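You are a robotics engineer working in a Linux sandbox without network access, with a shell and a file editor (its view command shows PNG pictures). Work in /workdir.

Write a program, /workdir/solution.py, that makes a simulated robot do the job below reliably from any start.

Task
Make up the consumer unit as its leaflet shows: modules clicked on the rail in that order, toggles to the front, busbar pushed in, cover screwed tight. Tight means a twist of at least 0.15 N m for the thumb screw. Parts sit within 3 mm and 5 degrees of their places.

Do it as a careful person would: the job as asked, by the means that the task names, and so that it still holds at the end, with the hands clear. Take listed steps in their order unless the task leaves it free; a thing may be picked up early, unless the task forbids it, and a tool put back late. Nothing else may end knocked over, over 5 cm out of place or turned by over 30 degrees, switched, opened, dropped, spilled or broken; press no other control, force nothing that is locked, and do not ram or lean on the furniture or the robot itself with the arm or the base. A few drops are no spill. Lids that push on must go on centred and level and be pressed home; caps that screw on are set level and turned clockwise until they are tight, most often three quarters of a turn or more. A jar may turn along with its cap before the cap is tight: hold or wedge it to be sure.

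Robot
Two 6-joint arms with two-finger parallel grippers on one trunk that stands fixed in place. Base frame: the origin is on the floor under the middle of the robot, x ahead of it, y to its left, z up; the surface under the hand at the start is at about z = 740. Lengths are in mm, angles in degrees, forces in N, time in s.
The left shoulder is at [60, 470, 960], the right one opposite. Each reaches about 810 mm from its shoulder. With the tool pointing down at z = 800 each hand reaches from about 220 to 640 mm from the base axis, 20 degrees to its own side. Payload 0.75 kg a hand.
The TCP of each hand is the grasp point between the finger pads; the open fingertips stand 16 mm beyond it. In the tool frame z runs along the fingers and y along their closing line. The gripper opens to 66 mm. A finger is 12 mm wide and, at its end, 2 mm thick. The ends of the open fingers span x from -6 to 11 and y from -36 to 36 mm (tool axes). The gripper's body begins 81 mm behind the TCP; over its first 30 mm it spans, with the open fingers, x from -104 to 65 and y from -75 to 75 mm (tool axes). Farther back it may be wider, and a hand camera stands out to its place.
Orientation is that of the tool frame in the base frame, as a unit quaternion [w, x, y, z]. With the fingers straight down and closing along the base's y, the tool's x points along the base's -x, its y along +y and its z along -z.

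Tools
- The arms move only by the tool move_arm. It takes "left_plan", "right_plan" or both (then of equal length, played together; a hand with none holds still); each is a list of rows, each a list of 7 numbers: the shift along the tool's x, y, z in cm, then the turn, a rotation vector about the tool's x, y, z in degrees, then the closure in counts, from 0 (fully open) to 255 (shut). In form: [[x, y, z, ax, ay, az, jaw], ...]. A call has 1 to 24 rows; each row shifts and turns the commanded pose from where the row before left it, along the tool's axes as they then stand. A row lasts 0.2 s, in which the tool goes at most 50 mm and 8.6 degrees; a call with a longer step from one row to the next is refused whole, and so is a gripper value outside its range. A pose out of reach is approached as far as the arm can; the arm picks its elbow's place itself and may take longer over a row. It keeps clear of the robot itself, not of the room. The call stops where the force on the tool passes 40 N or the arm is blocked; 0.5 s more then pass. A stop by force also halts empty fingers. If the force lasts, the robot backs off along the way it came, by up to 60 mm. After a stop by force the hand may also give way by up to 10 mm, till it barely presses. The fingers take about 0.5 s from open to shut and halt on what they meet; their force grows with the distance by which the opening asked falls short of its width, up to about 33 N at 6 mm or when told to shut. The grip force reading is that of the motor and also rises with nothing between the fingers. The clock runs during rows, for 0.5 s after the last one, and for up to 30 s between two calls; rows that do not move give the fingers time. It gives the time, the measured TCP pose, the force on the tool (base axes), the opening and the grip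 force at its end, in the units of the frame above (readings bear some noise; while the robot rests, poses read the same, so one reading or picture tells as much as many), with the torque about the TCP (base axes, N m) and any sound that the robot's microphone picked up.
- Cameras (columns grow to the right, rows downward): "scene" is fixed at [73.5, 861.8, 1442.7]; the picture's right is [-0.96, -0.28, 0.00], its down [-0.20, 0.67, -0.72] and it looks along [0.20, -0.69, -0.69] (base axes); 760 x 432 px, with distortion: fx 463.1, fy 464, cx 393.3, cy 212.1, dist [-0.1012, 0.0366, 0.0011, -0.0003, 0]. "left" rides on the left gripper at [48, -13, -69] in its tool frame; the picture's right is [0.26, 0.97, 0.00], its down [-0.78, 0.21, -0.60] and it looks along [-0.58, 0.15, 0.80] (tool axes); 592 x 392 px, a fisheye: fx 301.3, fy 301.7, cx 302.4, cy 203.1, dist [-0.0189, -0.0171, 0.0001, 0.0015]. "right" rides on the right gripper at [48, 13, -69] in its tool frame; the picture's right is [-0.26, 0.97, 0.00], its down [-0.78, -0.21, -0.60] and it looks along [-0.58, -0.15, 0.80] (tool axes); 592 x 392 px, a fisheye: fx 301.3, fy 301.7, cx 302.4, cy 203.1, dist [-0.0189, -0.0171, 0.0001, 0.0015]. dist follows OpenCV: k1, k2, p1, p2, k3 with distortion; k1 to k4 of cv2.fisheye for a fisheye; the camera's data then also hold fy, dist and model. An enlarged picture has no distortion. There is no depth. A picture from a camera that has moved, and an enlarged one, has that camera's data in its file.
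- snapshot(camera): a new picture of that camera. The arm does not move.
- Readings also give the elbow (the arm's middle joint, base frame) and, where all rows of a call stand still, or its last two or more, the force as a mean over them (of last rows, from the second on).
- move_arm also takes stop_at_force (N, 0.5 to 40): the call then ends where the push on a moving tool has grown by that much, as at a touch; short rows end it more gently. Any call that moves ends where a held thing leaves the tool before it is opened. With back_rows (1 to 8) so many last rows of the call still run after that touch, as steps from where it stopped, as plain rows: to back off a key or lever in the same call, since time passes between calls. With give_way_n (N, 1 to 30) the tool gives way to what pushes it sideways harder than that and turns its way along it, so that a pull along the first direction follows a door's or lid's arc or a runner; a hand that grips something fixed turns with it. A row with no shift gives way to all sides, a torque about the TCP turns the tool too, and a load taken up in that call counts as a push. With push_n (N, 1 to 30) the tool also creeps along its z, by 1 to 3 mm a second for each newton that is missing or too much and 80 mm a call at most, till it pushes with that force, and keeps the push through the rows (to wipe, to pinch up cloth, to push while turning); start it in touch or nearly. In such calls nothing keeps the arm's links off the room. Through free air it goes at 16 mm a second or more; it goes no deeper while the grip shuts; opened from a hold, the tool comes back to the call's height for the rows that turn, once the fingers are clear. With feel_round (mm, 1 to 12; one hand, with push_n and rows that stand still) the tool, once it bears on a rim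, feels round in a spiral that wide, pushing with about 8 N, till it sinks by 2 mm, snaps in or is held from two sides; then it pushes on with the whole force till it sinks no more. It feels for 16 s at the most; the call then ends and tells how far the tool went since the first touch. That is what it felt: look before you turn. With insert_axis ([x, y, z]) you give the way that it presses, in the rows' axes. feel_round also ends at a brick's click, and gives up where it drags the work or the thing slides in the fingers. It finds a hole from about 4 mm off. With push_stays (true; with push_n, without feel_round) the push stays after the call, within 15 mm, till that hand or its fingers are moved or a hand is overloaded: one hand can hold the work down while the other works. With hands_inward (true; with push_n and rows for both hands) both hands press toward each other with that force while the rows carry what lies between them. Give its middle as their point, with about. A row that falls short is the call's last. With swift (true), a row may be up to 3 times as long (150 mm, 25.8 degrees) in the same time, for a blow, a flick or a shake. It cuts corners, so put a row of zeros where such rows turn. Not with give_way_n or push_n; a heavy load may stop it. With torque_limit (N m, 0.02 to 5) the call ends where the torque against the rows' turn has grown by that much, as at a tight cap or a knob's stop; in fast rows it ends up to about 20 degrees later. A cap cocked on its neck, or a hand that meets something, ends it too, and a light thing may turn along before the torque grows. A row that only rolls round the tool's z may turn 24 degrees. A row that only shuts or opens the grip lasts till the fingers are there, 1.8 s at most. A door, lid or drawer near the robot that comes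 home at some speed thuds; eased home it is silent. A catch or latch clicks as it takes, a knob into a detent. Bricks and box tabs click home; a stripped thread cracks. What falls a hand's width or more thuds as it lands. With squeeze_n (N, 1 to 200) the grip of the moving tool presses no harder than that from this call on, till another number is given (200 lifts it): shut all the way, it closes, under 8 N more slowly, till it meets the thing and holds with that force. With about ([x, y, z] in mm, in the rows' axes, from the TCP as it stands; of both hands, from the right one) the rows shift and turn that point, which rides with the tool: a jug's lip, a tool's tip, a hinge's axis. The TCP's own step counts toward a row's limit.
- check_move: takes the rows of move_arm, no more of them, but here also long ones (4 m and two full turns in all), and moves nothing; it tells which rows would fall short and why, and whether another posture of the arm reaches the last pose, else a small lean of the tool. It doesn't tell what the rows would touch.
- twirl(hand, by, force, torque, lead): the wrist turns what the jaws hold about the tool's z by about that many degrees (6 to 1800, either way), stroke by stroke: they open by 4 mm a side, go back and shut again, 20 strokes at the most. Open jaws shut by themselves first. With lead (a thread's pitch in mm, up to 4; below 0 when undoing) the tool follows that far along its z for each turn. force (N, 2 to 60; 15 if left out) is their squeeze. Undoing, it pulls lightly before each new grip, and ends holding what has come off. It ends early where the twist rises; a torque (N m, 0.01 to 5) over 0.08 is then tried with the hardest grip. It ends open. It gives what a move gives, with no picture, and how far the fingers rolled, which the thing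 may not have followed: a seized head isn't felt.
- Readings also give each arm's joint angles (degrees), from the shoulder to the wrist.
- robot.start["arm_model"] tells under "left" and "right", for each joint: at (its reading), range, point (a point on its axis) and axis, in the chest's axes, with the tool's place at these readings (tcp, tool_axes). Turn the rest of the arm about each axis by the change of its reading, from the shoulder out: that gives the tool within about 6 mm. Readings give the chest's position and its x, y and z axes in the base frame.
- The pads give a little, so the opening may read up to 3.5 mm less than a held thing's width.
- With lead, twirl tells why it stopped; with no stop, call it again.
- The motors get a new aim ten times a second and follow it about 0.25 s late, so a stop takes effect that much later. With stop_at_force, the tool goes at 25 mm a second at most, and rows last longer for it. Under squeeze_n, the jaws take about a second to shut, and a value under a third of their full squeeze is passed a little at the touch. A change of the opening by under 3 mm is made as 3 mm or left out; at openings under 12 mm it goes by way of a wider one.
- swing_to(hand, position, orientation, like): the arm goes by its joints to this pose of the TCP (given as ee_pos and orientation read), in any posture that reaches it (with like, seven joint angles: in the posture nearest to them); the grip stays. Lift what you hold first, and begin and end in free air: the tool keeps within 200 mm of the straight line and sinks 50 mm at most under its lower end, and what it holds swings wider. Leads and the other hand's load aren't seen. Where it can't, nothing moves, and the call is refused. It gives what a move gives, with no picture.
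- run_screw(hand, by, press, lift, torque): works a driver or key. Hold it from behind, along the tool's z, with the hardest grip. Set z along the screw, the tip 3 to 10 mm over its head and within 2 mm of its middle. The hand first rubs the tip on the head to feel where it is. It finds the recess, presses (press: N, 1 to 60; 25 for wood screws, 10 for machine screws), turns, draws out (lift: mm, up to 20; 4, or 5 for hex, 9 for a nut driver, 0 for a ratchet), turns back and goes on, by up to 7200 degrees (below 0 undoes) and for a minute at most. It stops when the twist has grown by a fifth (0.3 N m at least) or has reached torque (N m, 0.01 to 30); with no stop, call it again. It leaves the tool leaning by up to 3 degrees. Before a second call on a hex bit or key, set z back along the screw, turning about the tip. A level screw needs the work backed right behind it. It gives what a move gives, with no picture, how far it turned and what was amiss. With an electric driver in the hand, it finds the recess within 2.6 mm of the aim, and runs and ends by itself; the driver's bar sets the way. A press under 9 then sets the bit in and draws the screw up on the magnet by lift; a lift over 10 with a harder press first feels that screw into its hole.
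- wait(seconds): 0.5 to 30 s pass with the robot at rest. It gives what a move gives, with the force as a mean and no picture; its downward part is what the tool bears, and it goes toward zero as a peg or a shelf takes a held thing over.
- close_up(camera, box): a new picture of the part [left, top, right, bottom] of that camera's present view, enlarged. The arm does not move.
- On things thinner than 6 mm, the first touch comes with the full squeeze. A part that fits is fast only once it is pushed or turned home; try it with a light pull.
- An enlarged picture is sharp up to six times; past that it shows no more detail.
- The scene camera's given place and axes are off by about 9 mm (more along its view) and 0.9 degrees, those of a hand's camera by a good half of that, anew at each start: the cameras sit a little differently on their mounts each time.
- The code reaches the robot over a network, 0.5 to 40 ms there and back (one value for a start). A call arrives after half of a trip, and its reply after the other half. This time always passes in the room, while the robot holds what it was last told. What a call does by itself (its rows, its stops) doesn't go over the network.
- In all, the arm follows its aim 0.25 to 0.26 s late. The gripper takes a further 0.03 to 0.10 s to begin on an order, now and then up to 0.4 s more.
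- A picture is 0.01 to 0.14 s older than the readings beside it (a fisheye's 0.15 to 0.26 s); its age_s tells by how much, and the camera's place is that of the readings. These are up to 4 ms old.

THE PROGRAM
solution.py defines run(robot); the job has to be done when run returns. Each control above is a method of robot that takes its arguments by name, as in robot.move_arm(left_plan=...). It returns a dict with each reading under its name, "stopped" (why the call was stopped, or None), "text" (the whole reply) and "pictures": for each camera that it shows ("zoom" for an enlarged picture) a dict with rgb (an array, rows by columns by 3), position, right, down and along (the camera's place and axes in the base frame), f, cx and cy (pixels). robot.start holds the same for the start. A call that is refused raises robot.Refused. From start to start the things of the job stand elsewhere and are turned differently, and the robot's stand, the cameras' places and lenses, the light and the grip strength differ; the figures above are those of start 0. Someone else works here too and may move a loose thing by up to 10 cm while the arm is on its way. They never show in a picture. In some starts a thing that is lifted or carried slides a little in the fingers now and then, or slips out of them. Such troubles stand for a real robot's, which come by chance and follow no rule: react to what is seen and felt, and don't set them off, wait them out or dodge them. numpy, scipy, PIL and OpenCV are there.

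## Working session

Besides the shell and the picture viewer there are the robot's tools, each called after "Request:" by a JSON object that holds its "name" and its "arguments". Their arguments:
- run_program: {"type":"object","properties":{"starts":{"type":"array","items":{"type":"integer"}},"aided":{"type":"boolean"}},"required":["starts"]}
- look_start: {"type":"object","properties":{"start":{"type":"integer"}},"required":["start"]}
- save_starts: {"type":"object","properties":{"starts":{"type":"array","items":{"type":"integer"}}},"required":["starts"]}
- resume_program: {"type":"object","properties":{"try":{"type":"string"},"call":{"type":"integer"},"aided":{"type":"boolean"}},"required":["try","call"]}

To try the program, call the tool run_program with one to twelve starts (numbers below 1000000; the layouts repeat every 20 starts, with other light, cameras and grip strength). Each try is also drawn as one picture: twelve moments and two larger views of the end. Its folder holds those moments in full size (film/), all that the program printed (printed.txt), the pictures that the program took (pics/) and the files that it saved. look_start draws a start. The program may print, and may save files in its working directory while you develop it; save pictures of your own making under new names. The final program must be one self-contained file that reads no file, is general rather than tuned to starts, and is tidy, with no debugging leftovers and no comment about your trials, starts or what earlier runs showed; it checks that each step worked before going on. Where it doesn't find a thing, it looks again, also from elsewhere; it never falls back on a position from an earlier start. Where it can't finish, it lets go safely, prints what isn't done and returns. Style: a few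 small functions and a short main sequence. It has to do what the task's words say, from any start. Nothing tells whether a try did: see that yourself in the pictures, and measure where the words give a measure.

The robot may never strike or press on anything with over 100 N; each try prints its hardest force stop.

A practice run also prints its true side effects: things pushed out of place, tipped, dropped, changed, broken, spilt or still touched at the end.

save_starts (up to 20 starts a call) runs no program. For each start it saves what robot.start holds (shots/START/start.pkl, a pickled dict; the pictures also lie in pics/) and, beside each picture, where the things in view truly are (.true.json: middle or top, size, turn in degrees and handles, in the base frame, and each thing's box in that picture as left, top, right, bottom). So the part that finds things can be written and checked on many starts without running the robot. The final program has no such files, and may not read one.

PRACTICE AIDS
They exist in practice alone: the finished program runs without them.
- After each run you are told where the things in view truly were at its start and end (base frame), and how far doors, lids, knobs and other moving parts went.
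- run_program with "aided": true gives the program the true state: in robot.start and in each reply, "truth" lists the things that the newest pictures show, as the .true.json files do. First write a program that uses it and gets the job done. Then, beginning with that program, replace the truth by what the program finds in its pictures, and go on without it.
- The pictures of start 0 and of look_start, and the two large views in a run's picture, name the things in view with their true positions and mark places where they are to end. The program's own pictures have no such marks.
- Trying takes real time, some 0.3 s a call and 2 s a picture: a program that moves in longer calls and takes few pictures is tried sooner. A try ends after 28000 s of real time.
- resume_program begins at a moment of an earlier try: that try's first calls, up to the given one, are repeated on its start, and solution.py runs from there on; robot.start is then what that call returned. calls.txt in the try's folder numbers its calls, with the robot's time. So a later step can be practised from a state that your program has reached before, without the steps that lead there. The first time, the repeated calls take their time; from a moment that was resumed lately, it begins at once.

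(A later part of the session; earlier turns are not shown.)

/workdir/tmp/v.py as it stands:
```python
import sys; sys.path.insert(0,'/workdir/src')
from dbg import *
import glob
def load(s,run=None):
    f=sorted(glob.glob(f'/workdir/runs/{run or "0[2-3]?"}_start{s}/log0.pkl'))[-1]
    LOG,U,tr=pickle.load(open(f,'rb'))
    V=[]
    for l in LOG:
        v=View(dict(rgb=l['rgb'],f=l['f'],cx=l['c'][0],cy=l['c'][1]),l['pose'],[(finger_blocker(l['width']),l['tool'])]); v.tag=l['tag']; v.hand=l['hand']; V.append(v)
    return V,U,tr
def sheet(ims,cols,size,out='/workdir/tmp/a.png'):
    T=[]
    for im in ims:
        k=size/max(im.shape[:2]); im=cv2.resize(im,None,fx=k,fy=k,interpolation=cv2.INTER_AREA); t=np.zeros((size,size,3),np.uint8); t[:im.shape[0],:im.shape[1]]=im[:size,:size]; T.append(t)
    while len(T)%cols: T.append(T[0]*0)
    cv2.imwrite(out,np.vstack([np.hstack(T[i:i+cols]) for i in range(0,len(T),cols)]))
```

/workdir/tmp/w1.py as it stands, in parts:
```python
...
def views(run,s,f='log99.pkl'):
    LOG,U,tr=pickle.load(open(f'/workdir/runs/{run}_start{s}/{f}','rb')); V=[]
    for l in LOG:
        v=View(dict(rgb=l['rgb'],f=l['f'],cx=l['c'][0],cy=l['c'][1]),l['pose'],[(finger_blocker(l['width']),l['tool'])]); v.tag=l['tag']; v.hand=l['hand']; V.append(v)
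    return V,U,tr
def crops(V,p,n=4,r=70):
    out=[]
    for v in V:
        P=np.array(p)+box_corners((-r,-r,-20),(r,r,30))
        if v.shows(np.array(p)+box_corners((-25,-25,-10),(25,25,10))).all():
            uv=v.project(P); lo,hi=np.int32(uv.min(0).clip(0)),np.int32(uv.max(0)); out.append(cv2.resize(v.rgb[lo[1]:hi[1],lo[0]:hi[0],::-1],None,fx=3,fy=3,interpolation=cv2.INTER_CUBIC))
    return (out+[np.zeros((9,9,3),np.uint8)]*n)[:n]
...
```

```bash
cd /workdir; cat src/arm.py src/calib.py src/dbg.py src/exp.py
```

```text
from parts import *


# ---------------------------------------------------------------- the arms

class Trouble(Exception):
    """A step that did not work."""


class Chain:
    """The six turning joints of an arm, from the robot's arm model."""
    JOINTS = [0, 1, 3, 4, 5, 6]
    LOW, HIGH = np.array([[-120, -60, 22, -120, 8, -171], [120, 66, 170, 120, 122, 171]])
    CRANK = 11.24           # degrees by which the upper arm is cranked at the elbow

    def __init__(self, start, hand):
        model = start['arm_model'][hand]
        chest = shift(*start['chest position'])
        chest[:3, :3] = np.transpose(start['chest axes'])
        self.home = np.array(model['at'])[self.JOINTS]
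        self.points = apply(chest, np.array(model['point'])[self.JOINTS])
        self.axes = unit_vector(np.array(model['axis'])[self.JOINTS] @ chest[:3, :3].T)
        tool = shift(*model['tcp'])
        tool[:3, :3] = Rotation.from_matrix(np.transpose(model['tool_axes'])).as_matrix()
        self.tool = chest @ tool

    def forward(self, q):
        """The tool's pose, and its gap per degree of each joint."""
        T, points, axes = np.eye(4), [], []
        for point, axis, angle in zip(self.points, self.axes, q - self.home):
            points.append(apply(T, point))
            axes.append(T[:3, :3] @ axis)
            step = turn(*(axis * angle))
            step[:3, 3] = point - step[:3, :3] @ point
            T = T @ step
        T = T @ self.tool
        return T, np.c_[np.radians(np.cross(axes, T[:3, 3] - np.array(points))), axes].T

    def solve(self, T, q):
        """Joint angles near q that put the tool at T, or None."""
        q, scale = np.array(q, float), np.array([1, 1, 1, 3, 3, 3])
        for _ in range(25):
            at, J = self.forward(q)
            miss, J = gap(at, T) * scale, J * scale[:, None]
            if norm(miss) < 0.01:
                return q
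            step = np.linalg.solve(J.T @ J + 1e-3 * np.eye(6), J.T @ miss)
            q += step * min(1, 35 / np.abs(step).max())
        return None

    def postures(self, T):
        """The elbow-up joint angles for a stack of tool poses; NaN where there are none in range."""
        shoulder, elbow, wrist = self.points[[1, 2, 4]]
        upper, fore = norm(elbow - shoulder), norm(wrist - elbow)
        w = T[..., :3, 3] - norm(self.tool[:3, 3] - wrist) * T[..., :3, 2] - shoulder
        bearing = np.arctan2(w[..., 1], w[..., 0])
        bend = np.arccos(np.clip(((w ** 2).sum(-1) - upper ** 2 - fore ** 2) / (2 * upper * fore), -1, 1))
        lean = np.arccos(w[..., 2] / norm(w, axis=-1)) - np.arctan2(fore * np.sin(bend), upper + fore * np.cos(bend))
        M = Rotation.from_euler('yz', np.c_[np.ravel(lean + bend), np.ravel(bearing)]).inv().as_matrix()
        M = M.reshape(*bend.shape, 3, 3) @ T[..., :3, :3]
        hand = self.axes[0, 2]
        q = np.degrees(np.stack([hand * bearing, lean, bend, hand * np.arctan2(M[..., 1, 2], M[..., 0, 2]),
                                 np.arccos(M[..., 2, 2].clip(-1, 1)), hand * np.arctan2(M[..., 2, 1], -M[..., 2, 0])], -1))
        q += [0, -self.CRANK, self.CRANK, 0, 0, 0]
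        return np.where(((q > self.LOW) & (q < self.HIGH)).all(-1, keepdims=True), q, np.nan)


class Arm:
    """One arm with its hand and camera. Poses are true ones, as far as calibration tells."""
    PLAY = np.array([0.05, 0.08, 0.1, 0.05, 0.06, 0.05])      # degrees by which a link trails its motor
    STIFFNESS = np.array([2.5, 3.2, 8.8, 1.0, 2.4, 0.2])      # N m per degree

    def __init__(self, robot, hand):
        self.robot, self.hand = robot, hand
        self.chain = Chain(robot.start, hand)
        self.q, self.lead, self.side = self.chain.home.copy(), np.zeros(6), np.zeros(6)
        self.offset, self.flange = np.zeros(6), np.eye(4)
        self.sightings = []                      # of the unit, for calibration: the joints, and its pose in the tool's frame
        self.read_mount = inv(self.chain.tool) @ camera_pose(robot.start['pictures'][hand])
        self.mount = self.read_mount
        self.jaw, self.reply, self.sounds = 0, robot.start, ''
        self.load, self.grasp = None, None       # the thing held, and its pose in the tool's frame
        self.span, self.opening = 0, 66          # its width, and an opening that lets go of it

    def reading(self, name):
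        return self.reply[f'{self.hand}_{name}']

    @property
    def width(self):
        return self.reading('grip_width')

    @property
    def clicked(self):
        """Whether more latches have been heard to take than to let go."""
        return self.sounds.count('snap') > self.sounds.count('pop')

    @property
    def pose(self):
        return self.pose_at(self.q - self.PLAY * self.side)

    def pose_at(self, q):
        return self.chain.forward(q + self.offset)[0] @ self.flange

    def postures(self, T):
        return self.chain.postures(T @ inv(self.flange)) - self.offset

    def joints_for(self, T, near=None):
        q = self.postures(T) if near is None else near
        q = None if np.isnan(q[0]) else self.chain.solve(T @ inv(self.flange), q + self.offset)
        return None if q is None else q - self.offset

    def call(self, tool, **arguments):
        """Runs one of the robot's tools and notes where the joints have got to."""
        self.reply = getattr(self.robot, tool)(**arguments)
        self.sounds += self.reply.get('heard') or ''
        T, (w, *v) = shift(*self.reading('ee_pos')), self.reading('orientation')
        T[:3, :3] = Rotation.from_quat([*v, w]).as_matrix()
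        before, self.q = self.q, self.chain.solve(T, np.array(self.reading('joint angles'))[Chain.JOINTS])
        self.side = np.clip(self.side + (self.q - before) / self.PLAY, -1, 1)
        self.lead = self.lead - (self.q - before)

    def command(self, joints):
        """Commands a run of joint angles as rows of move_arm."""
        rows, at = [], self.chain.forward(self.q + self.lead)[0]
        for q in joints:
            goal = self.chain.forward(q)[0]
            step = gap(at, goal)
            for left in range(int(max(norm(step[:3]) / 48, norm(step[3:]) / 8.3)) + 1, 0, -1):
                then = nudge(at, gap(at, goal) / left)
                rows.append([*map(float, (inv(at) @ then)[:3, 3] / 10), *map(float, rotvec(inv(at) @ then)), self.jaw])
                at = then
        self.lead = joints[-1] - self.q
        for first in range(0, len(rows), 24):
            self.call('move_arm', **{self.hand + '_plan': rows[first:first + 24]})
            if self.reply['stopped']:
                self.lead = np.zeros(6)
                raise Trouble(f'the {self.hand} arm was stopped: {self.reply["stopped"]}')

    def band(self, q):
        """The least and the most by which a command can lead a joint that friction still holds."""
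        reach = norm(self.chain.forward(q)[0][:2, 3] - self.chain.points[0, :2])
        friction = np.array([0.06, 0.25 + 0.0017 * reach, 0.22, 0.06, 0.06, 0.06])
        sag = np.array([0, 0.6 - 0.003 * reach, 0, 0, 0, 0])
        return sag - friction, sag + friction

    def strain(self, q, force):
        """The degrees by which each command has to lead for the tool to press with the force."""
        return np.asarray(force) @ self.chain.forward(q)[1][:3] / np.radians(1000) / self.STIFFNESS

    def press(self, T, force):
        """Presses with a force on what holds the tool at or near T."""
        q = self.joints_for(T, self.q)
        aim, (low, high) = q + self.strain(q, force), self.band(q)
        self.command(np.linspace(self.q + self.lead, aim + np.where(aim > self.q, high, low), 4)[[1, 2, 3, 3]])

    def let_up(self):
        """Stops bearing on what the tool touches."""
        self.command([self.q + np.mean(self.band(self.q), 0)] * 2)

    def follow(self, joints, force=None):
        """Takes the links through a run of joint angles, leading each joint by its friction and by the force
        with which the tool is to bear on something. Through free air, it learns from what the joints fall short."""
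        at, aim, way, commands, before = self.q - self.PLAY * self.side, self.q + self.lead, np.zeros(6), [], self.q
        strain = 0 if force is None else self.strain(joints[-1], force)
        for q in *joints, joints[-1]:
            low, high = self.band(q) + q + strain + np.outer([-1, 1], self.PLAY)
            step = np.sign(q - at) * (np.abs(q - at) > 0.04)
            aim = np.select([step > 0, step < 0], [high, low], np.clip(aim, low, high))
            at, way = np.where(step, q, at), np.where(step, step, way)
            commands.append(aim)
        self.command(commands)
        if force is None:
            low, high = self.band(self.q)
            moved = (way != 0) & (np.abs(self.q - before) > 0.04)
            self.lead = np.clip(self.lead + 0.55 * moved * (np.where(way > 0, high, low) - self.lead), low, high)

    def raised(self, T, floor):
        """T, lifted if need be so that the hand and its load are above the floor, and drawn in if that is out of reach."""
        points = hand_points(66) if self.load is None else np.r_[hand_points(66), apply(self.grasp, self.load.corners)]
        inward = unit_vector((self.chain.points[0] - T[:3, 3])[:2])
        poses = np.array([shift(*inward * d, max(0, floor - apply(T, points)[:, 2].min())) @ T for d in range(0, 40, 4)])
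        return poses[np.isfinite(self.postures(poses)[:, 0]).argmax()]

    def withdrawn(self, T, floor):
        """T, drawn up along the fingers' flats till the hand is above the floor."""
        return drawn_up(T, (self.raised(T, floor) - T)[2, 3])

    def route(self, poses, step, floor):
        """Joint angles along straight lines through the poses, eased at both ends of each and slowed where the arm is stretched.
        All but the first and the last line keep above the floor. A load turns about its middle, clear of the robot's stand."""
        q, at, joints = self.q, self.pose, []
        for i, T in enumerate(poses):
            if i < len(poses) - 1 and norm(gap(at, T)) < 0.5:
                continue
            goal = self.joints_for(T)
            if goal is None:
                raise Trouble(f'a place is out of the {self.hand} arm\'s reach')
            start, turns = q, np.abs(goal - q).max() * (norm(gap(at, T)[3:]) > 8)
            n = int(max(norm(T[:3, 3] - at[:3, 3]) / step, turns / 6.5)) + 1
            n += min(n - 1, 2)
            pace = np.cumsum(np.minimum(np.minimum(np.arange(1, n + 1), np.arange(n, 0, -1)), 3.0))
            for share in pace / pace[-1]:
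                then = nudge(at, gap(at, T) * share)
                if turns:
                    then[:3, :3] = self.pose_at(start + (goal - start) * share)[:3, :3]
                if turns and self.load:
                    hub = apply(self.grasp, self.load.middle)
                    then[:3, 3] += apply(at, hub) * (1 - share) + apply(T, hub) * share - apply(then, hub)
                    then[0, 3] += np.clip(STAND_X + 15 - apply(then @ self.grasp, self.load.corners)[:, 0].min(), 0, 250 * share * (1 - share))
                before, q = q, self.joints_for(self.raised(then, floor) if 0 < i < len(poses) - 1 else then, q)
                if q is None:
                    raise Trouble(f'the way is out of the {self.hand} arm\'s reach')
                joints += list(np.linspace(before, q, int(10 * abs(q[2] / before[2] - 1)) + 2)[1:])
            at = T
        return joints

    def go(self, *poses, step=35, floor=0, force=None):
        self.follow(self.route(poses, step, floor), force)

    def travel(self, T, floor):
        """Goes up, across above the floor, and down to T."""
        self.go(self.raised(self.pose, floor), self.raised(T, floor), T, floor=floor)

    def settle(self, T, within=0.6, tries=4):
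        """Corrects the pose till the tool is that near to T."""
        for _ in range(tries):
            if norm(gap(self.pose, T) * [1, 1, 0.5, 1, 1, 0.7]) < within:
                break
            self.go(T)

    def grip(self, width, at_once=True):
        """Sets the opening, now or with the next move; 0 shuts the fingers on what is between them."""
        self.jaw = int(np.interp(width, [0, 21.9, 42.9, 65.9], [255, 170, 90, 0]))
        if at_once:
            self.command([self.q + self.lead] * 3)

    def roll(self, degrees, **options):
        """Turns the last joint alone, clockwise as seen along the fingers. Gives the twist at the end."""
        n = int(abs(degrees) / 24) + 1
        rows = [[0, 0, 0, 0, 0, float(degrees) / n, self.jaw]] * n + [[0, 0, 0, 0, 0, 0, self.jaw]] * 2
        self.lead[5] += degrees * (self.chain.axes[5] @ self.chain.tool[:3, 2])
        self.call('move_arm', **{self.hand + '_plan': rows}, **options)
        if self.reply['stopped']:
            self.lead = np.zeros(6)
        return -self.pose[:3, 2] @ self.reading('ft_torque')

    def picture(self, box):
        reply = self.robot.close_up(camera=self.hand, box=box)
        self.sounds += reply.get('heard') or ''
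        pic = reply['pictures']['zoom']
        self.q = self.chain.solve(camera_pose(pic) @ inv(self.read_mount), self.q)
        return View(pic, self.pose @ self.mount, [(finger_blocker(self.width), self.pose)])

    def look(self, points, margin=15):
        """A picture of the part of the camera's view that holds the points."""
        P = apply(inv(self.pose @ self.mount), points)
        r = np.hypot(P[:, :1], P[:, 1:2]) + 1e-6
        uv = np.clip(P[:, :2] / r * np.arctan2(r, P[:, 2:]) * 300 + [302, 203], [70, 0], [530, 392])
        low, high = uv.min(0) - margin, uv.max(0) + margin
        half = np.maximum(high - low, 0.8 * (high - low).max().clip(220)) / 2
        middle = np.clip((low + high) / 2, half, [592, 392] - half)
        return self.picture([int(v) for v in np.clip([*(middle - half), *(middle + half)], 0, [592, 392] * 2)])


def drawn_up(T, height):
    """The tool's pose after a rise that keeps the fingers' flats in their planes."""
    way = [0, 0, 1] - T[2, 1] * T[:3, 1]
    return shift(*way / max(way[2], 0.3) * height) @ T


def camera_pose(pic):
    T = shift(*pic['position'])
    T[:3, :3] = Rotation.from_matrix(np.c_[pic['right'], pic['down'], pic['along']]).as_matrix()
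    return T
from arm import *


# ---------------------------------------------------------------- calibration

def measure_fingers(arm):
    """Finds where the camera truly sits on the hand, from the fingers' edges."""
    sights = []
    for width in 25, 66:
        arm.grip(width)
        view = arm.picture([150, 90, 450, 390])
        view.pose, view.blockers = arm.read_mount, []
        sights.append((view, finger_shape(arm.width)))
    spread = 7, 5, 8, 0.4, 0.4, 0.4
    T, score = fit(sights, best_fit(*sights[0], np.eye(4), spread, tries=200)[0], np.diag(spread), anchor=np.eye(4))
    arm.mount = inv(T) @ arm.read_mount
    return score


def outlooks(arm, target, height, rng):
    """Random tool poses, with their joint angles, that see the target from about that height, clear of the fingers."""
    ray = arm.mount[:3, :3] @ unit_vector(np.array([0, -0.33, 1]))
    for far in np.linspace(0, 1, 1500):
        eye = target + rng.uniform(-1, 1, 3) * [110 + 100 * far, 90 + 600 * far, 35 + 50 * far] + [0, 0, height + 50 * far]
        T = down((0, 0, 0), rng.uniform(-110, 110))
        T = swing(T[:3, :3] @ ray, unit_vector(target - eye)) @ T
        T[:3, 3] = eye - apply(T, arm.mount[:3, 3])
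        near = norm(T[:3, 3] - 200 * T[:3, 2] - arm.chain.points[1]) < 575
        q = arm.postures(T) if near and T[2, 2] < 0.6 * far - 0.8 and 240 < T[0, 3] < 480 else np.zeros(6)
        if q[2] > 35 and q[4] > 25 and abs(q[3]) < 70 and abs(q[5]) < 110:
            yield T, q


def varied_outlooks(arm, target, rng):
    """Five outlooks with postures as unlike as can be, in an order of short ways."""
    found = list(islice(outlooks(arm, target, 290, rng), 30))
    chosen = found[:1]
    while len(chosen) < min(5, len(found)):
        chosen.append(max(found, key=lambda a: min(norm((a[1] - b[1]) * [1, 1, 1, 1, 1, 0.6]) for b in chosen)))
    return [T for T, q in sorted(chosen, key=lambda a: a[1][5] * np.sign(-arm.q[5]))]


def overview(arm, target, rng):
    """Goes to a handy outlook and takes a wide picture of the target; gives a list that is empty where there is none."""
    found = list(islice(outlooks(arm, target, 360, rng), 12))
    if found:
        arm.go(min(found, key=lambda a: norm(a[1] - arm.q) + 0.5 * norm((a[0] @ arm.mount)[:2, 3] - target[:2]))[0])
    return [arm.picture([130, 0, 470, 260]) for _ in found[:1]]


def solve_offsets(arms, T):
    """Sets the arms' joint offsets so that all their sightings agree on one level pose near T; the
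    second arm's, made from afar, count less. Gives that pose and the worst miss."""
    spread = np.r_[np.tile(np.r_[1.5, 1, 1, 2.5, 2.5, 4, [0.7] * 3, [0.25] * 3], 2), 50, 50, 8, 10]

    def misses(x):
        for arm, own in zip(arms, x[:24].reshape(2, 12)):
            arm.offset, arm.flange = own[:6], nudge(np.eye(4), own[6:])
        level = nudge(T, np.r_[x[24:27], 0, 0, x[27]])
        gaps = [gap(level, arm.pose_at(q) @ S) / doubt for arm, doubt in zip(arms, (1, 1.5)) for q, S in arm.sightings]
        return level, np.array(gaps) / [0.7, 0.7, 0.7, 0.2, 0.2, 0.2]

    x = least_squares(lambda x: np.r_[misses(x)[1].ravel(), x / spread], np.zeros(28)).x
    level, miss = misses(x)
    return level, np.abs(miss).max()
"""development hooks: logging of moves and overlays of fits"""
import pickle,time,os,sys,json
import vis,arm
from arm import *
np.set_printoptions(precision=2,suppress=True,linewidth=220)
N=[0]; cv2.setNumThreads(0)
def draw(view,items,others=(),scale=1):
    im=np.ascontiguousarray((255*(view.rgb[:,:,::-1]/255.)**.8).astype(np.uint8))
    for shape,T in items:
        m=edge_marks(view,shape,T,[o for o in list(items)+list(others) if o[1] is not T],3)
        if not len(m[0]): continue
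        w=edge_rows(view,T,m,0.9)[:,1]
        for p,ww in zip(view.project(apply(T,m[0])),w): cv2.circle(im,(int(round(p[0]*16)),int(round(p[1]*16))),16,(0,255,0) if ww>.4 else (255,0,255),-1,cv2.LINE_AA,4)
    return im
def show(view,items,tag='',others=()):
    N[0]+=1; os.makedirs('ov',exist_ok=True)
    cv2.imwrite(f'ov/{N[0]:03d}_{tag}.jpg',draw(view,items,others),[1,88]); return N[0]
def truth(robot,name,k=0):
    t=[t for t in robot.start['truth'] if t['name']==name][k]
    return shift(*t['centre'][:2],t['foot_top_z'][0])@turn(z=t['yaw'])
def pv(T): return np.r_[T[:3,3],rotvec(T@turn(z=-yaw_of(T)))[:2],yaw_of(T)]
class Cap(Exception): pass
class Proxy:
    """counts calls, logs replies"""
    def __init__(s,robot,n=0): s.r=robot; s.n=n; s.cap=1e9; s.start=robot.start; s.Refused=robot.Refused; s.f=open('calls.log','w'); s.g=open('truth.log','w')
    def __getattr__(s,name):
        def f(**kw):
            t=time.time(); r=getattr(s.r,name)(**kw); s.n+=1
            if name=='close_up' and r.get('truth'): s.truth=r['truth']; print(json.dumps([s.n,N[0],r['truth']]),file=s.g,flush=True)
            if name not in('close_up','snapshot','check_move'):
                h=kw.get('hand') or ('left' if 'left_plan' in kw else 'right' if 'right_plan' in kw else 'left')
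                extra={k:v for k,v in r.items() if not k.startswith(('left','right','chest','stopped in','stops so')) and k not in('t','text','pictures','truth') and v}
                opts={k:(len(v) if k.endswith('plan') else v) for k,v in kw.items()}
                print(s.n,r['t'],name,opts,r[h+'_ee_pos'],'F',r[h+'_wrist_force'],'M',r[h+'_ft_torque'],'w',r[h+'_grip_width'],r[h+'_grip_force'],extra or '',file=s.f,flush=True)
                if r['t']>s.cap: s.cap=1e9; raise Cap()
            return r
        return f
LOGF=[]
def log(*a):
    if not LOGF: LOGF.append(open('dev.log','w'))
    print(*a,file=LOGF[0],flush=True)
class Pk(pickle.Pickler):
    def persistent_id(s,o): return 'robot' if isinstance(o,Proxy) else None
def checkpoint(robot,name,state):
    with open(f'ck_{name}.pkl','wb') as f: pickle.dump((robot.n,N[0]),f); Pk(f).dump(state)
    log('CHECKPOINT',name,'call',robot.n)
def restore(robot,path):
    class U(pickle.Unpickler):
        def persistent_load(s,p): return robot
    with open(path,'rb') as f:
        robot.n,N[0]=pickle.load(f); return U(f).load()
def pic(path):
    import json
    j=json.load(open(path+'.json')); j['rgb']=cv2.imread(path+'.png')[:,:,::-1]
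    return View(j,camera_pose(j))
def parfit(views,make,par,names,Ts,spread,rounds=3,step=.4):
    """coordinate search on shape parameters; one pose per view"""
    par=dict(par)
    def sc(p):
        sh=make(**p); out=[fit([(v,sh)],T,spread,(5,3)) for v,T in zip(views,Ts)]
        return np.mean([o[1] for o in out]),[o[0] for o in out]
    best,Ts=sc(par)
    for r in range(rounds):
        for n in names:
            for d in (step,-step,3*step,-3*step):
                while True:
                    p=dict(par); p[n]+=d; s,T2=sc(p)
                    if s>best+1e-4: best,par,Ts=s,p,T2
                    else: break
        step/=2
    return par,best,Ts
KEPT=[]
def keep(tag,a,v):
    KEPT.append(dict(tag=tag,hand=a.hand,pose=v.pose,tool=a.pose,width=a.width,rgb=v.rgb,f=v.f,c=v.centre)); return len(KEPT)
from dbg import *
from job import *
ORDER=[n for n,x in MODULES]
def new(robot): return Bench(robot,[cover(),*map(module,ORDER),busbar(),screw(),screw()])
def refresh(b):
    for t in b.loose:
        n=busbar() if t.name=='busbar' else cover() if t.name=='cover' else screw() if t.name=='screw' else module(t.name)
        t.__dict__.update({k:v for k,v in n.__dict__.items() if k not in('pose','lost')})
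    b.__dict__.setdefault('shunned',[]); b.__dict__.setdefault('rail',-.8); b.__dict__.setdefault('screws',{}); b.__dict__.setdefault('posts',{})
    for a in b.arms: a.__dict__.setdefault('sightings',[0]*5)
    return b
def work(robot,ck=None,last=99,leaf=False,cap=1900):
    """runs the job from the start or from a checkpoint file (named by the steps done)"""
    robot=Proxy(robot); robot.cap=robot.start['t']+cap; first=int(ck.split('_')[-1][:-4]) if ck else 0
    b=refresh(restore(robot,'/workdir/runs/'+ck)) if ck else new(robot)
    try:
        for i,(what,*step) in list(enumerate(plan_of_work()))[first:last]:
            log('STEP',i,what); attempt(b,*step); checkpoint(robot,str(i+1),b)
            if KEPT: pickle.dump((KEPT,b.unit.pose,robot.start.get('truth')),open(f'log{i}.pkl','wb')); KEPT.clear()
        log('DONE',b.working.reply['t'],'cpu',time.process_time())
    except Trouble as e:
        print('NOT DONE',what,e); log('FAILED',what)
    except Cap:
        print('CAP',what); log('CAP',what); return
    finally:
        if KEPT: pickle.dump((KEPT,b.unit.pose,robot.start.get('truth')),open('log99.pkl','wb'))
    if last==99: clear_away(b)
```

```bash
cd /workdir/runs/039_start73; ls | head -40; sed -n 1,12p calls.txt | cut -c1-400; ls pics | head; cat pics/$(ls pics | grep json | sed -n 5p) | head -30; grep -n "STEP 10" -A60 dev.log | cut -c1-220
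```

```text
calls.log
calls.txt
ck_1.pkl
ck_10.pkl
ck_2.pkl
ck_3.pkl
ck_4.pkl
ck_5.pkl
ck_6.pkl
ck_7.pkl
ck_8.pkl
ck_9.pkl
dev.log
film
film.png
log0.pkl
log99.pkl
ov
pics
printed.txt
solution.py
truth.log
1 3.4 s move_arm
2 4.8 s move_arm
3 4.8 s close_up
4 6.2 s move_arm
5 6.2 s close_up
6 8.5 s move_arm
7 8.5 s close_up
8 13.2 s move_arm
9 13.3 s close_up
10 16.5 s move_arm
11 16.6 s close_up
12 19.9 s move_arm
000_left.json
000_left.png
000_right.json
000_right.png
000_scene.json
000_scene.png
003_zoom.json
003_zoom.png
006_zoom.json
006_zoom.png
{"position": [367.7, 271.2, 1125.6], "right": [-0.2551, 0.9668, 0.0097], "down": [0.7807, 0.2001, 0.592], "along": [0.5705, 0.1586, -0.8059], "f": 449.3, "cx": 301.9, "cy": 209.6, "age_s": 0.182}283:STEP 10 push the busbar in
284-TAKE busbar left [453.2  295.58 749.    -0.    -0.   -91.83] tool z [ 0. -0. -1.] (13.5, 42, 0.0, True) t 699.1
285-  refind busbar 0.95 [-0.65 -0.47  0.29 -0.07 -0.53  0.  ] 104
286-  refine busbar 0.93 [-0.05  0.87  1.04  0.32  1.26  0.12] 105
287-  settled [-1.13  0.14 -0.92 -0.06  0.35 -0.07]
288-TROUBLE the left arm was stopped: stopped in row 8 (left hand): the held thing left the tool; the commanded pose is now the measured one 717.7
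289-found busbar 0.72 0.75 [364.32 293.73 786.17   0.81   9.98  87.96]
290-TROUBLE no way to grip the busbar part was found 722.7
291-found unit 0.8 0.88 [307.15 271.61 749.     0.    -0.   -91.69]
292-found cover 0.8 0.93 [357.32 550.15 749.    -0.    -0.    76.03]
293-found screw 0.8 0.94 [447.81 139.05 751.     0.    -0.   -14.05]
294-found screw 0.8 0.92 [450.12 191.41 751.     0.    -0.    40.84]
295-found busbar 0.72 0.74 [367.28 279.18 788.79   2.39   5.23  87.7 ]
296-TROUBLE no way to grip the busbar part was found 763.2
297-TROUBLE no way to grip the busbar part was found 790.6
298-found unit 0.8 0.89 [306.76 270.55 749.    -0.    -0.   -91.8 ]
299-found cover 0.8 0.93 [356.68 550.25 749.    -0.    -0.    75.99]
300-found screw 0.8 0.93 [448.31 138.19 751.     0.     0.   -58.9 ]
301-found screw 0.8 0.92 [ 449.87  190.74  751.      0.     -0.   -132.63]
302-found busbar 0.72 0.75 [367.37 296.82 783.94   4.25  19.55  88.22]
303-TROUBLE no way to grip the busbar part was found 816.3
304-TROUBLE no way to grip the busbar part was found 843.1
305-found unit 0.8 0.89 [307.7  270.46 749.     0.    -0.   -91.81]
306-found cover 0.8 0.94 [357.79 550.65 749.    -0.    -0.    75.99]
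307-found screw 0.8 0.94 [449.81 190.63 751.     0.     0.    64.94]
308-found screw 0.8 0.92 [448.37 137.57 751.     0.     0.   -83.11]
309-found busbar 0.72 0.76 [368.94 276.75 782.93   2.35  14.66  88.12]
310-TROUBLE no way to grip the busbar part was found 873.1
311-FAILED push the busbar in
```

```bash
cd /workdir; cat tmp/t5.py; cat tmp/smoke.py; cat tmp/tr.py; cat tmp/pl.py; nproc; free -g
```

```text
# re-survey on the views kept at a failure: run:start:first_view
from w1 import *
from exp import *
from b3 import ck
import glob
for nm in sys.argv[1:]:
    run,s,a,*f=nm.split(':'); a=int(a)
    V,U,tr=views(run,s,f'log{f[0] if f else 99}.pkl'); V=[v for v in V if v.tag[0]=='s'][a:a+8]
    n=max(int(f.split('_')[-1][:-4]) for f in glob.glob(f'/workdir/runs/{run}_start{s}/ck_*.pkl'))
    n=int(f[0]) if f else n
    class R: pass
    r=R(); b=refresh(restore(r,f'/workdir/runs/{run}_start{s}/ck_{n}.pkl'))
    for t in b.unit,*b.loose: t.lost=True
    log('==',nm); t=time.time()
    b.search([g for g in ([v for v in V if v.hand==h] for h in('left','right')) if g],False)
    print(nm,'ck',n,'missing',[t.name for t in b.missing()],'%.0fs'%(time.time()-t),[(t.name,pv(t.pose).round()) for t in b.loose if not t.lost and abs(t.pose[2,:3]).max()<.99],flush=True)
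    pickle.dump(b,open(f'b_{run}_{s}_{a}.pkl','wb'))
"""runs the whole job on a kinematic fake robot, with perception mocked: catches python errors"""
from d4 import *
import job,bench as BB
class Fake:
    class Refused(Exception): pass
    def __init__(s,start,rng): s.start=start; s.t=0; s.rng=rng; s.st={}; s.seat=None
    def attach(s,b):
        s.b=b
        for a in b.arms: s.st[a.hand]=dict(cmd=a.chain.tool.copy(),q=a.chain.home.copy(),w=66.,a=a)
    def reply(s,heard=None):
        r={'t':s.t,'stopped':None,'heard':heard}
        for h,st in s.st.items():
            T=st['cmd']; q=st['a'].chain.solve(T,st['q']); assert q is not None; st['q']=q
            x,y,z,w=Rotation.from_matrix(T[:3,:3]).as_quat()
            r.update({h+'_ee_pos':T[:3,3].tolist(),h+'_orientation':[w,x,y,z],h+'_joint angles':np.insert(q,2,0).tolist(),h+'_grip_width':st['w'],h+'_grip_force':0,h+'_wrist_force':[0,0,0],h+'_ft_torque':[0,0,s.rng.choice([.03,.3],p=[.5,.5])]})
        return r
    def move_arm(s,left_plan=None,right_plan=None,push_n=None,insert_axis=None,**kw):
        h='left' if left_plan else 'right'; rows=left_plan or right_plan; st=s.st[h]; assert 1<=len(rows)<=24
        for r in rows:
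            assert norm(r[:3])<=5 and (norm(r[3:6])<=8.6 or (norm(r[:5])==0 and abs(r[5])<=24)),r
            st['cmd']=st['cmd']@shift(*np.array(r[:3])*10)@turn(*r[3:6]); st['q']=st['a'].chain.solve(st['cmd'],st['q'])
            st['w']=s.span if r[6]==255 else float(np.interp(r[6],[0,90,170,255],[65.9,42.9,21.9,0]))
        s.t+=.2*len(rows)+.5
        if s.rng.random()<.003: r=s.reply(); r['stopped']='fake'; return r
        return s.reply('snap' if s.rng.random()<.05 else None)
    def close_up(s,camera,box):
        assert 0<=box[0]<box[2]<=592 and 0<=box[1]<box[3]<=392,box
        st=s.st[camera]; T=st['cmd']@st['a'].read_mount
        return {'pictures':{'zoom':dict(rgb=np.zeros((8,8,3),np.uint8),position=T[:3,3],right=T[:3,0],down=T[:3,1],along=T[:3,2],f=1,cx=1,cy=1)}}
for nm in sys.argv[1:]:
    b,tr,C=setup(nm,24); rng=np.random.default_rng(1); F=Fake(b.left.robot.start,rng); F.attach(b)
    for a in b.arms: a.robot=F; a.reply=F.reply(); a.band=lambda q:(np.zeros(6),np.zeros(6)); a.strain=lambda q,f:np.zeros(6)
    b.working=b.left
    def track(view,thing,T,*a):
        if rng.random()<.02: return T,.3
        if thing.name=='screw' and any(thing is t for t in b.screws.values()): return T@shift(z=-3),.9
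        return T@shift(*rng.normal(size=2)*.3),.9
    BB.track=track; dbg.show=lambda *a:0
    def survey(s):
        for t in s.unit,*s.loose: t.lost=False
    Bench.survey=survey
    if not hasattr(job,'take0'): job.take0=job.take; job.init0=Seat.__init__
    def take(b,a,th,g): F.span=g.span; job.take0(b,a,th,g)
    job.take=take
    def init(s,*a): job.init0(s,*a); F.seat=s
    Seat.__init__=init
    t=time.time()
    for what,*step in plan_of_work()[1:]:
        log('STEP',what)
        try: attempt(b,*step)
        except Trouble as e: print('FAILED',what,e); break
    clear_away(b); print(nm,'sim',F.t,'real',time.time()-t)
import sys,json
# usage: tr.py run_start name from to   (overlay numbers)
d,name,a,b=sys.argv[1],sys.argv[2],int(sys.argv[3]),int(sys.argv[4]); last=None
for l in open(f'/workdir/runs/{d}/truth.log'):
    n,kk,tr=json.loads(l)
    if a<=kk+1<=b:
        o=[(t['name'][-8:],t['centre'],t['yaw'],t['tilt']) for t in tr if any(x in t['name'] for x in name.split(','))]
        if o!=last: print(n,kk+1,*o)
        last=o
import sys,re,glob,json,numpy as np
sys.path.insert(0,'/workdir/src')
from geo import *
np.set_printoptions(precision=1,suppress=True,linewidth=200)
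def judge(tr):
    u=[t for t in tr if t['name']=='consumer unit'][0]
    mods=[t for t in tr if any(k in t['name'] for k in('switch','breaker','module'))]
    P=np.array([t['centre'][:2] for t in mods]); d=np.linalg.svd(P-P.mean(0))[2][0]; d=d*np.sign(-d[1]); yaw=np.degrees(np.arctan2(d[1],d[0]))
    U=shift(*u['centre'][:2],749)@turn(z=yaw); at=lambda t:apply(inv(U),t['centre'])
    mods.sort(key=lambda t:at(t)[0]); X=[-81,-45,-18,0,18,36,54,72,90]
    e=np.array([at(t)[:2]-[x,15] for t,x in zip(mods,X)])
    g=lambda n:[t for t in tr if n in t['name']]
    return ''.join(t['name'][0] if 'black' not in t['name'] and 'blank' not in t['name'] else 'k' if 'black' in t['name'] else '_' for t in mods),'mod mean',e.mean(0),'max',np.abs(e).max(0),'bar',at(g('busbar')[0])-[18,-28.3,37],'cover',at(g('cover')[0])-[0,0,51],'screws',[at(t).round() for t in g('screw')]
if __name__=='__main__':
  for d in sorted(glob.glob(sys.argv[1]+'_start*')):
    tr={}
    for l in open(d+'/truth.log').read().strip().split('\n')[-6:]:
        T=json.loads(l)[2]
        if len(T)>=len(tr): tr=T
    try: print(d[-2:],*judge(tr))
    except Exception as e: print(d,e)
2
               total        used        free      shared  buff/cache   available
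Mem:               3           0           3           0           0           3
Swap:              0           0           0
```

```bash
cd /workdir/runs; ../tmp/tr.py 039_start73 busbar 100 200 2>&1 | head; python3 ../tmp/tr.py 039_start73 busbar 100 200 | head; ls 039_start73/pics | tail -50 | tr '\n' ' '; cat ../tmp/w1.py ../tmp/b3.py | head -60; tail -1 039_start73/truth.log | python3 -c "
import sys,json
for t in json.loads(sys.stdin.read())[2]:
    if 'busbar' in t['name']: print(t)"
```

```text
bash: line 387: ../tmp/tr.py: Permission denied
391 100 ('b busbar', [454.0, 294.0, 756.0], -92.0, 0)
418 106 ('b busbar', [433.0, 282.0, 761.0], -98.0, 90)
465_zoom.json 465_zoom.png 472_zoom.json 472_zoom.png 474_zoom.json 474_zoom.png 476_zoom.json 476_zoom.png 478_zoom.json 478_zoom.png 480_zoom.json 480_zoom.png 483_zoom.json 483_zoom.png 485_zoom.json 485_zoom.png 487_zoom.json 487_zoom.png 498_zoom.json 498_zoom.png 500_zoom.json 500_zoom.png 502_zoom.json 502_zoom.png 505_zoom.json 505_zoom.png 507_zoom.json 507_zoom.png 509_zoom.json 509_zoom.png 511_zoom.json 511_zoom.png 513_zoom.json 513_zoom.png 524_zoom.json 524_zoom.png 526_zoom.json 526_zoom.png 528_zoom.json 528_zoom.png 530_zoom.json 530_zoom.png 532_zoom.json 532_zoom.png 535_zoom.json 535_zoom.png 537_zoom.json 537_zoom.png 539_zoom.json 539_zoom.png from v import *
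def views(run,s,f='log99.pkl'):
    LOG,U,tr=pickle.load(open(f'/workdir/runs/{run}_start{s}/{f}','rb')); V=[]
    for l in LOG:
        v=View(dict(rgb=l['rgb'],f=l['f'],cx=l['c'][0],cy=l['c'][1]),l['pose'],[(finger_blocker(l['width']),l['tool'])]); v.tag=l['tag']; v.hand=l['hand']; V.append(v)
    return V,U,tr
def crops(V,p,n=4,r=70):
    out=[]
    for v in V:
        P=np.array(p)+box_corners((-r,-r,-20),(r,r,30))
        if v.shows(np.array(p)+box_corners((-25,-25,-10),(25,25,10))).all():
            uv=v.project(P); lo,hi=np.int32(uv.min(0).clip(0)),np.int32(uv.max(0)); out.append(cv2.resize(v.rgb[lo[1]:hi[1],lo[0]:hi[0],::-1],None,fx=3,fy=3,interpolation=cv2.INTER_CUBIC))
    return (out+[np.zeros((9,9,3),np.uint8)]*n)[:n]
if __name__=='__main__':
    ims=[]
    for s,p,a in ((38,(290,-205,780),8),(26,(325,-272,775),8),(31,(361,424,785),0)):
        V,U,tr=views('035',s); ims+=crops(V[a:a+24],p)
    sheet(ims,4,380)
from v import *
from exp import *
class R: pass
def ck(run,n):
    r=R(); b=restore(r,f'/workdir/runs/{run}/ck_{n}.pkl'); return b,r.n
def calview(a,path,width):
    v=pic(path); q=a.chain.solve(v.pose@inv(a.read_mount),a.chain.postures(v.pose@inv(a.read_mount))); T=a.pose_at(q); v.pose=T@a.mount; v.blockers=[(finger_blocker(width),T)]; v.tool=T; return v
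def widths(run):
    W={}
    for l in open(f'/workdir/runs/{run}/calls.log'):
        W[int(l.split()[0])]=(float(l.split('] w ')[1].split()[0]),'left_plan' in l)
    return W
def pics(run):
    F=sorted(glob.glob(f'/workdir/runs/{run}/pics/*_zoom.png'),key=lambda f:int(f.split('/')[-1].split('_')[0]))
    K=[int(l.split()[0]) for l in open(f'/workdir/runs/{run}/calls.txt') if 'close_up' in l]; assert len(F)==len(K),(len(F),len(K)); return list(zip(K,F))
if __name__=='__main__':
  out=[]
  for s in 21,22,23,27,33:
    run=f'035_start{s}'; b,n=ck(run,10); W=widths(run); bar=b.pick('busbar'); sh=bar.shape
    for k,f in [(k,f) for k,f in pics(run) if k>n][:22]:
        w,left=W[max(i for i in W if i<=k)]
        if not left: continue
        try: v=calview(b.left,f[:-4],w)
        except Exception: continue
        O=[(b.unit.shape,b.unit.pose)]
        if abs(w-13)<1.5: kind='held'; C=[v.tool@inv(g.pose) for g in bar.grasps[:8] if g.opening>40]
        elif abs(w-42)<1: kind='pick'; C=[bar.pose]
        elif abs(w-44)<1: kind='push'; C=[b.unit.pose@shift(18,y,30) for y in (-52,-46)]
        else: continue
        T,sc=max((best_fit([(v,sh)],T,(2,2,2,1,1,1),others=O) for T in C),key=lambda r:r[1])
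        if sc>.68 and (kind!='push' or (inv(b.unit.pose)@T)[1,3]<-42): out.append((s,k,kind,v,T,O)); print(s,k,kind,'%.2f'%sc,pv(inv(b.unit.pose)@T))
  pickle.dump(out,open('../bars.pkl','wb'))
{'name': 'comb busbar', 'centre': [433.0, 282.0, 761.0], 'size': [130.0, 24.0, 14.0], 'yaw': -98.0, 'tilt': 90, 'foot_top_z': [749.0, 773.0]}
```

```bash
cd /workdir/tmp/a; cat ../v.py; cat > ../x1.py <<'E'
from w1 import *
V,U,tr=views('039',73)
print([(v.tag,v.hand) for v in V])
ims=crops(V[:24],(433,282,761),8,85)
sheet(ims,4,400)
E
python3 ../x1.py; ls -t | head -3
```

```text
import sys; sys.path.insert(0,'/workdir/src')
from dbg import *
import glob
def load(s,run=None):
    f=sorted(glob.glob(f'/workdir/runs/{run or "0[2-3]?"}_start{s}/log0.pkl'))[-1]
    LOG,U,tr=pickle.load(open(f,'rb'))
    V=[]
    for l in LOG:
        v=View(dict(rgb=l['rgb'],f=l['f'],cx=l['c'][0],cy=l['c'][1]),l['pose'],[(finger_blocker(l['width']),l['tool'])]); v.tag=l['tag']; v.hand=l['hand']; V.append(v)
    return V,U,tr
def sheet(ims,cols,size,out='/workdir/tmp/a.png'):
    T=[]
    for im in ims:
        k=size/max(im.shape[:2]); im=cv2.resize(im,None,fx=k,fy=k,interpolation=cv2.INTER_AREA); t=np.zeros((size,size,3),np.uint8); t[:im.shape[0],:im.shape[1]]=im[:size,:size]; T.append(t)
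    while len(T)%cols: T.append(T[0]*0)
    cv2.imwrite(out,np.vstack([np.hstack(T[i:i+cols]) for i in range(0,len(T),cols)]))
[('s', 'left'), ('s', 'left'), ('s', 'left'), ('s', 'left'), ('s', 'left'), ('s', 'right'), ('s', 'right'), ('s', 'right'), ('s', 'right'), ('s', 'right'), ('s', 'right'), ('s', 'left'), ('s', 'left'), ('s', 'left'), ('s', 'left'), ('s', 'left'), ('s', 'left'), ('s', 'left'), ('s', 'left'), ('s', 'left'), ('s', 'left'), ('s', 'right'), ('s', 'right'), ('s', 'right')]
dev.log
t6.pkl
b_035_26_24.pkl
```

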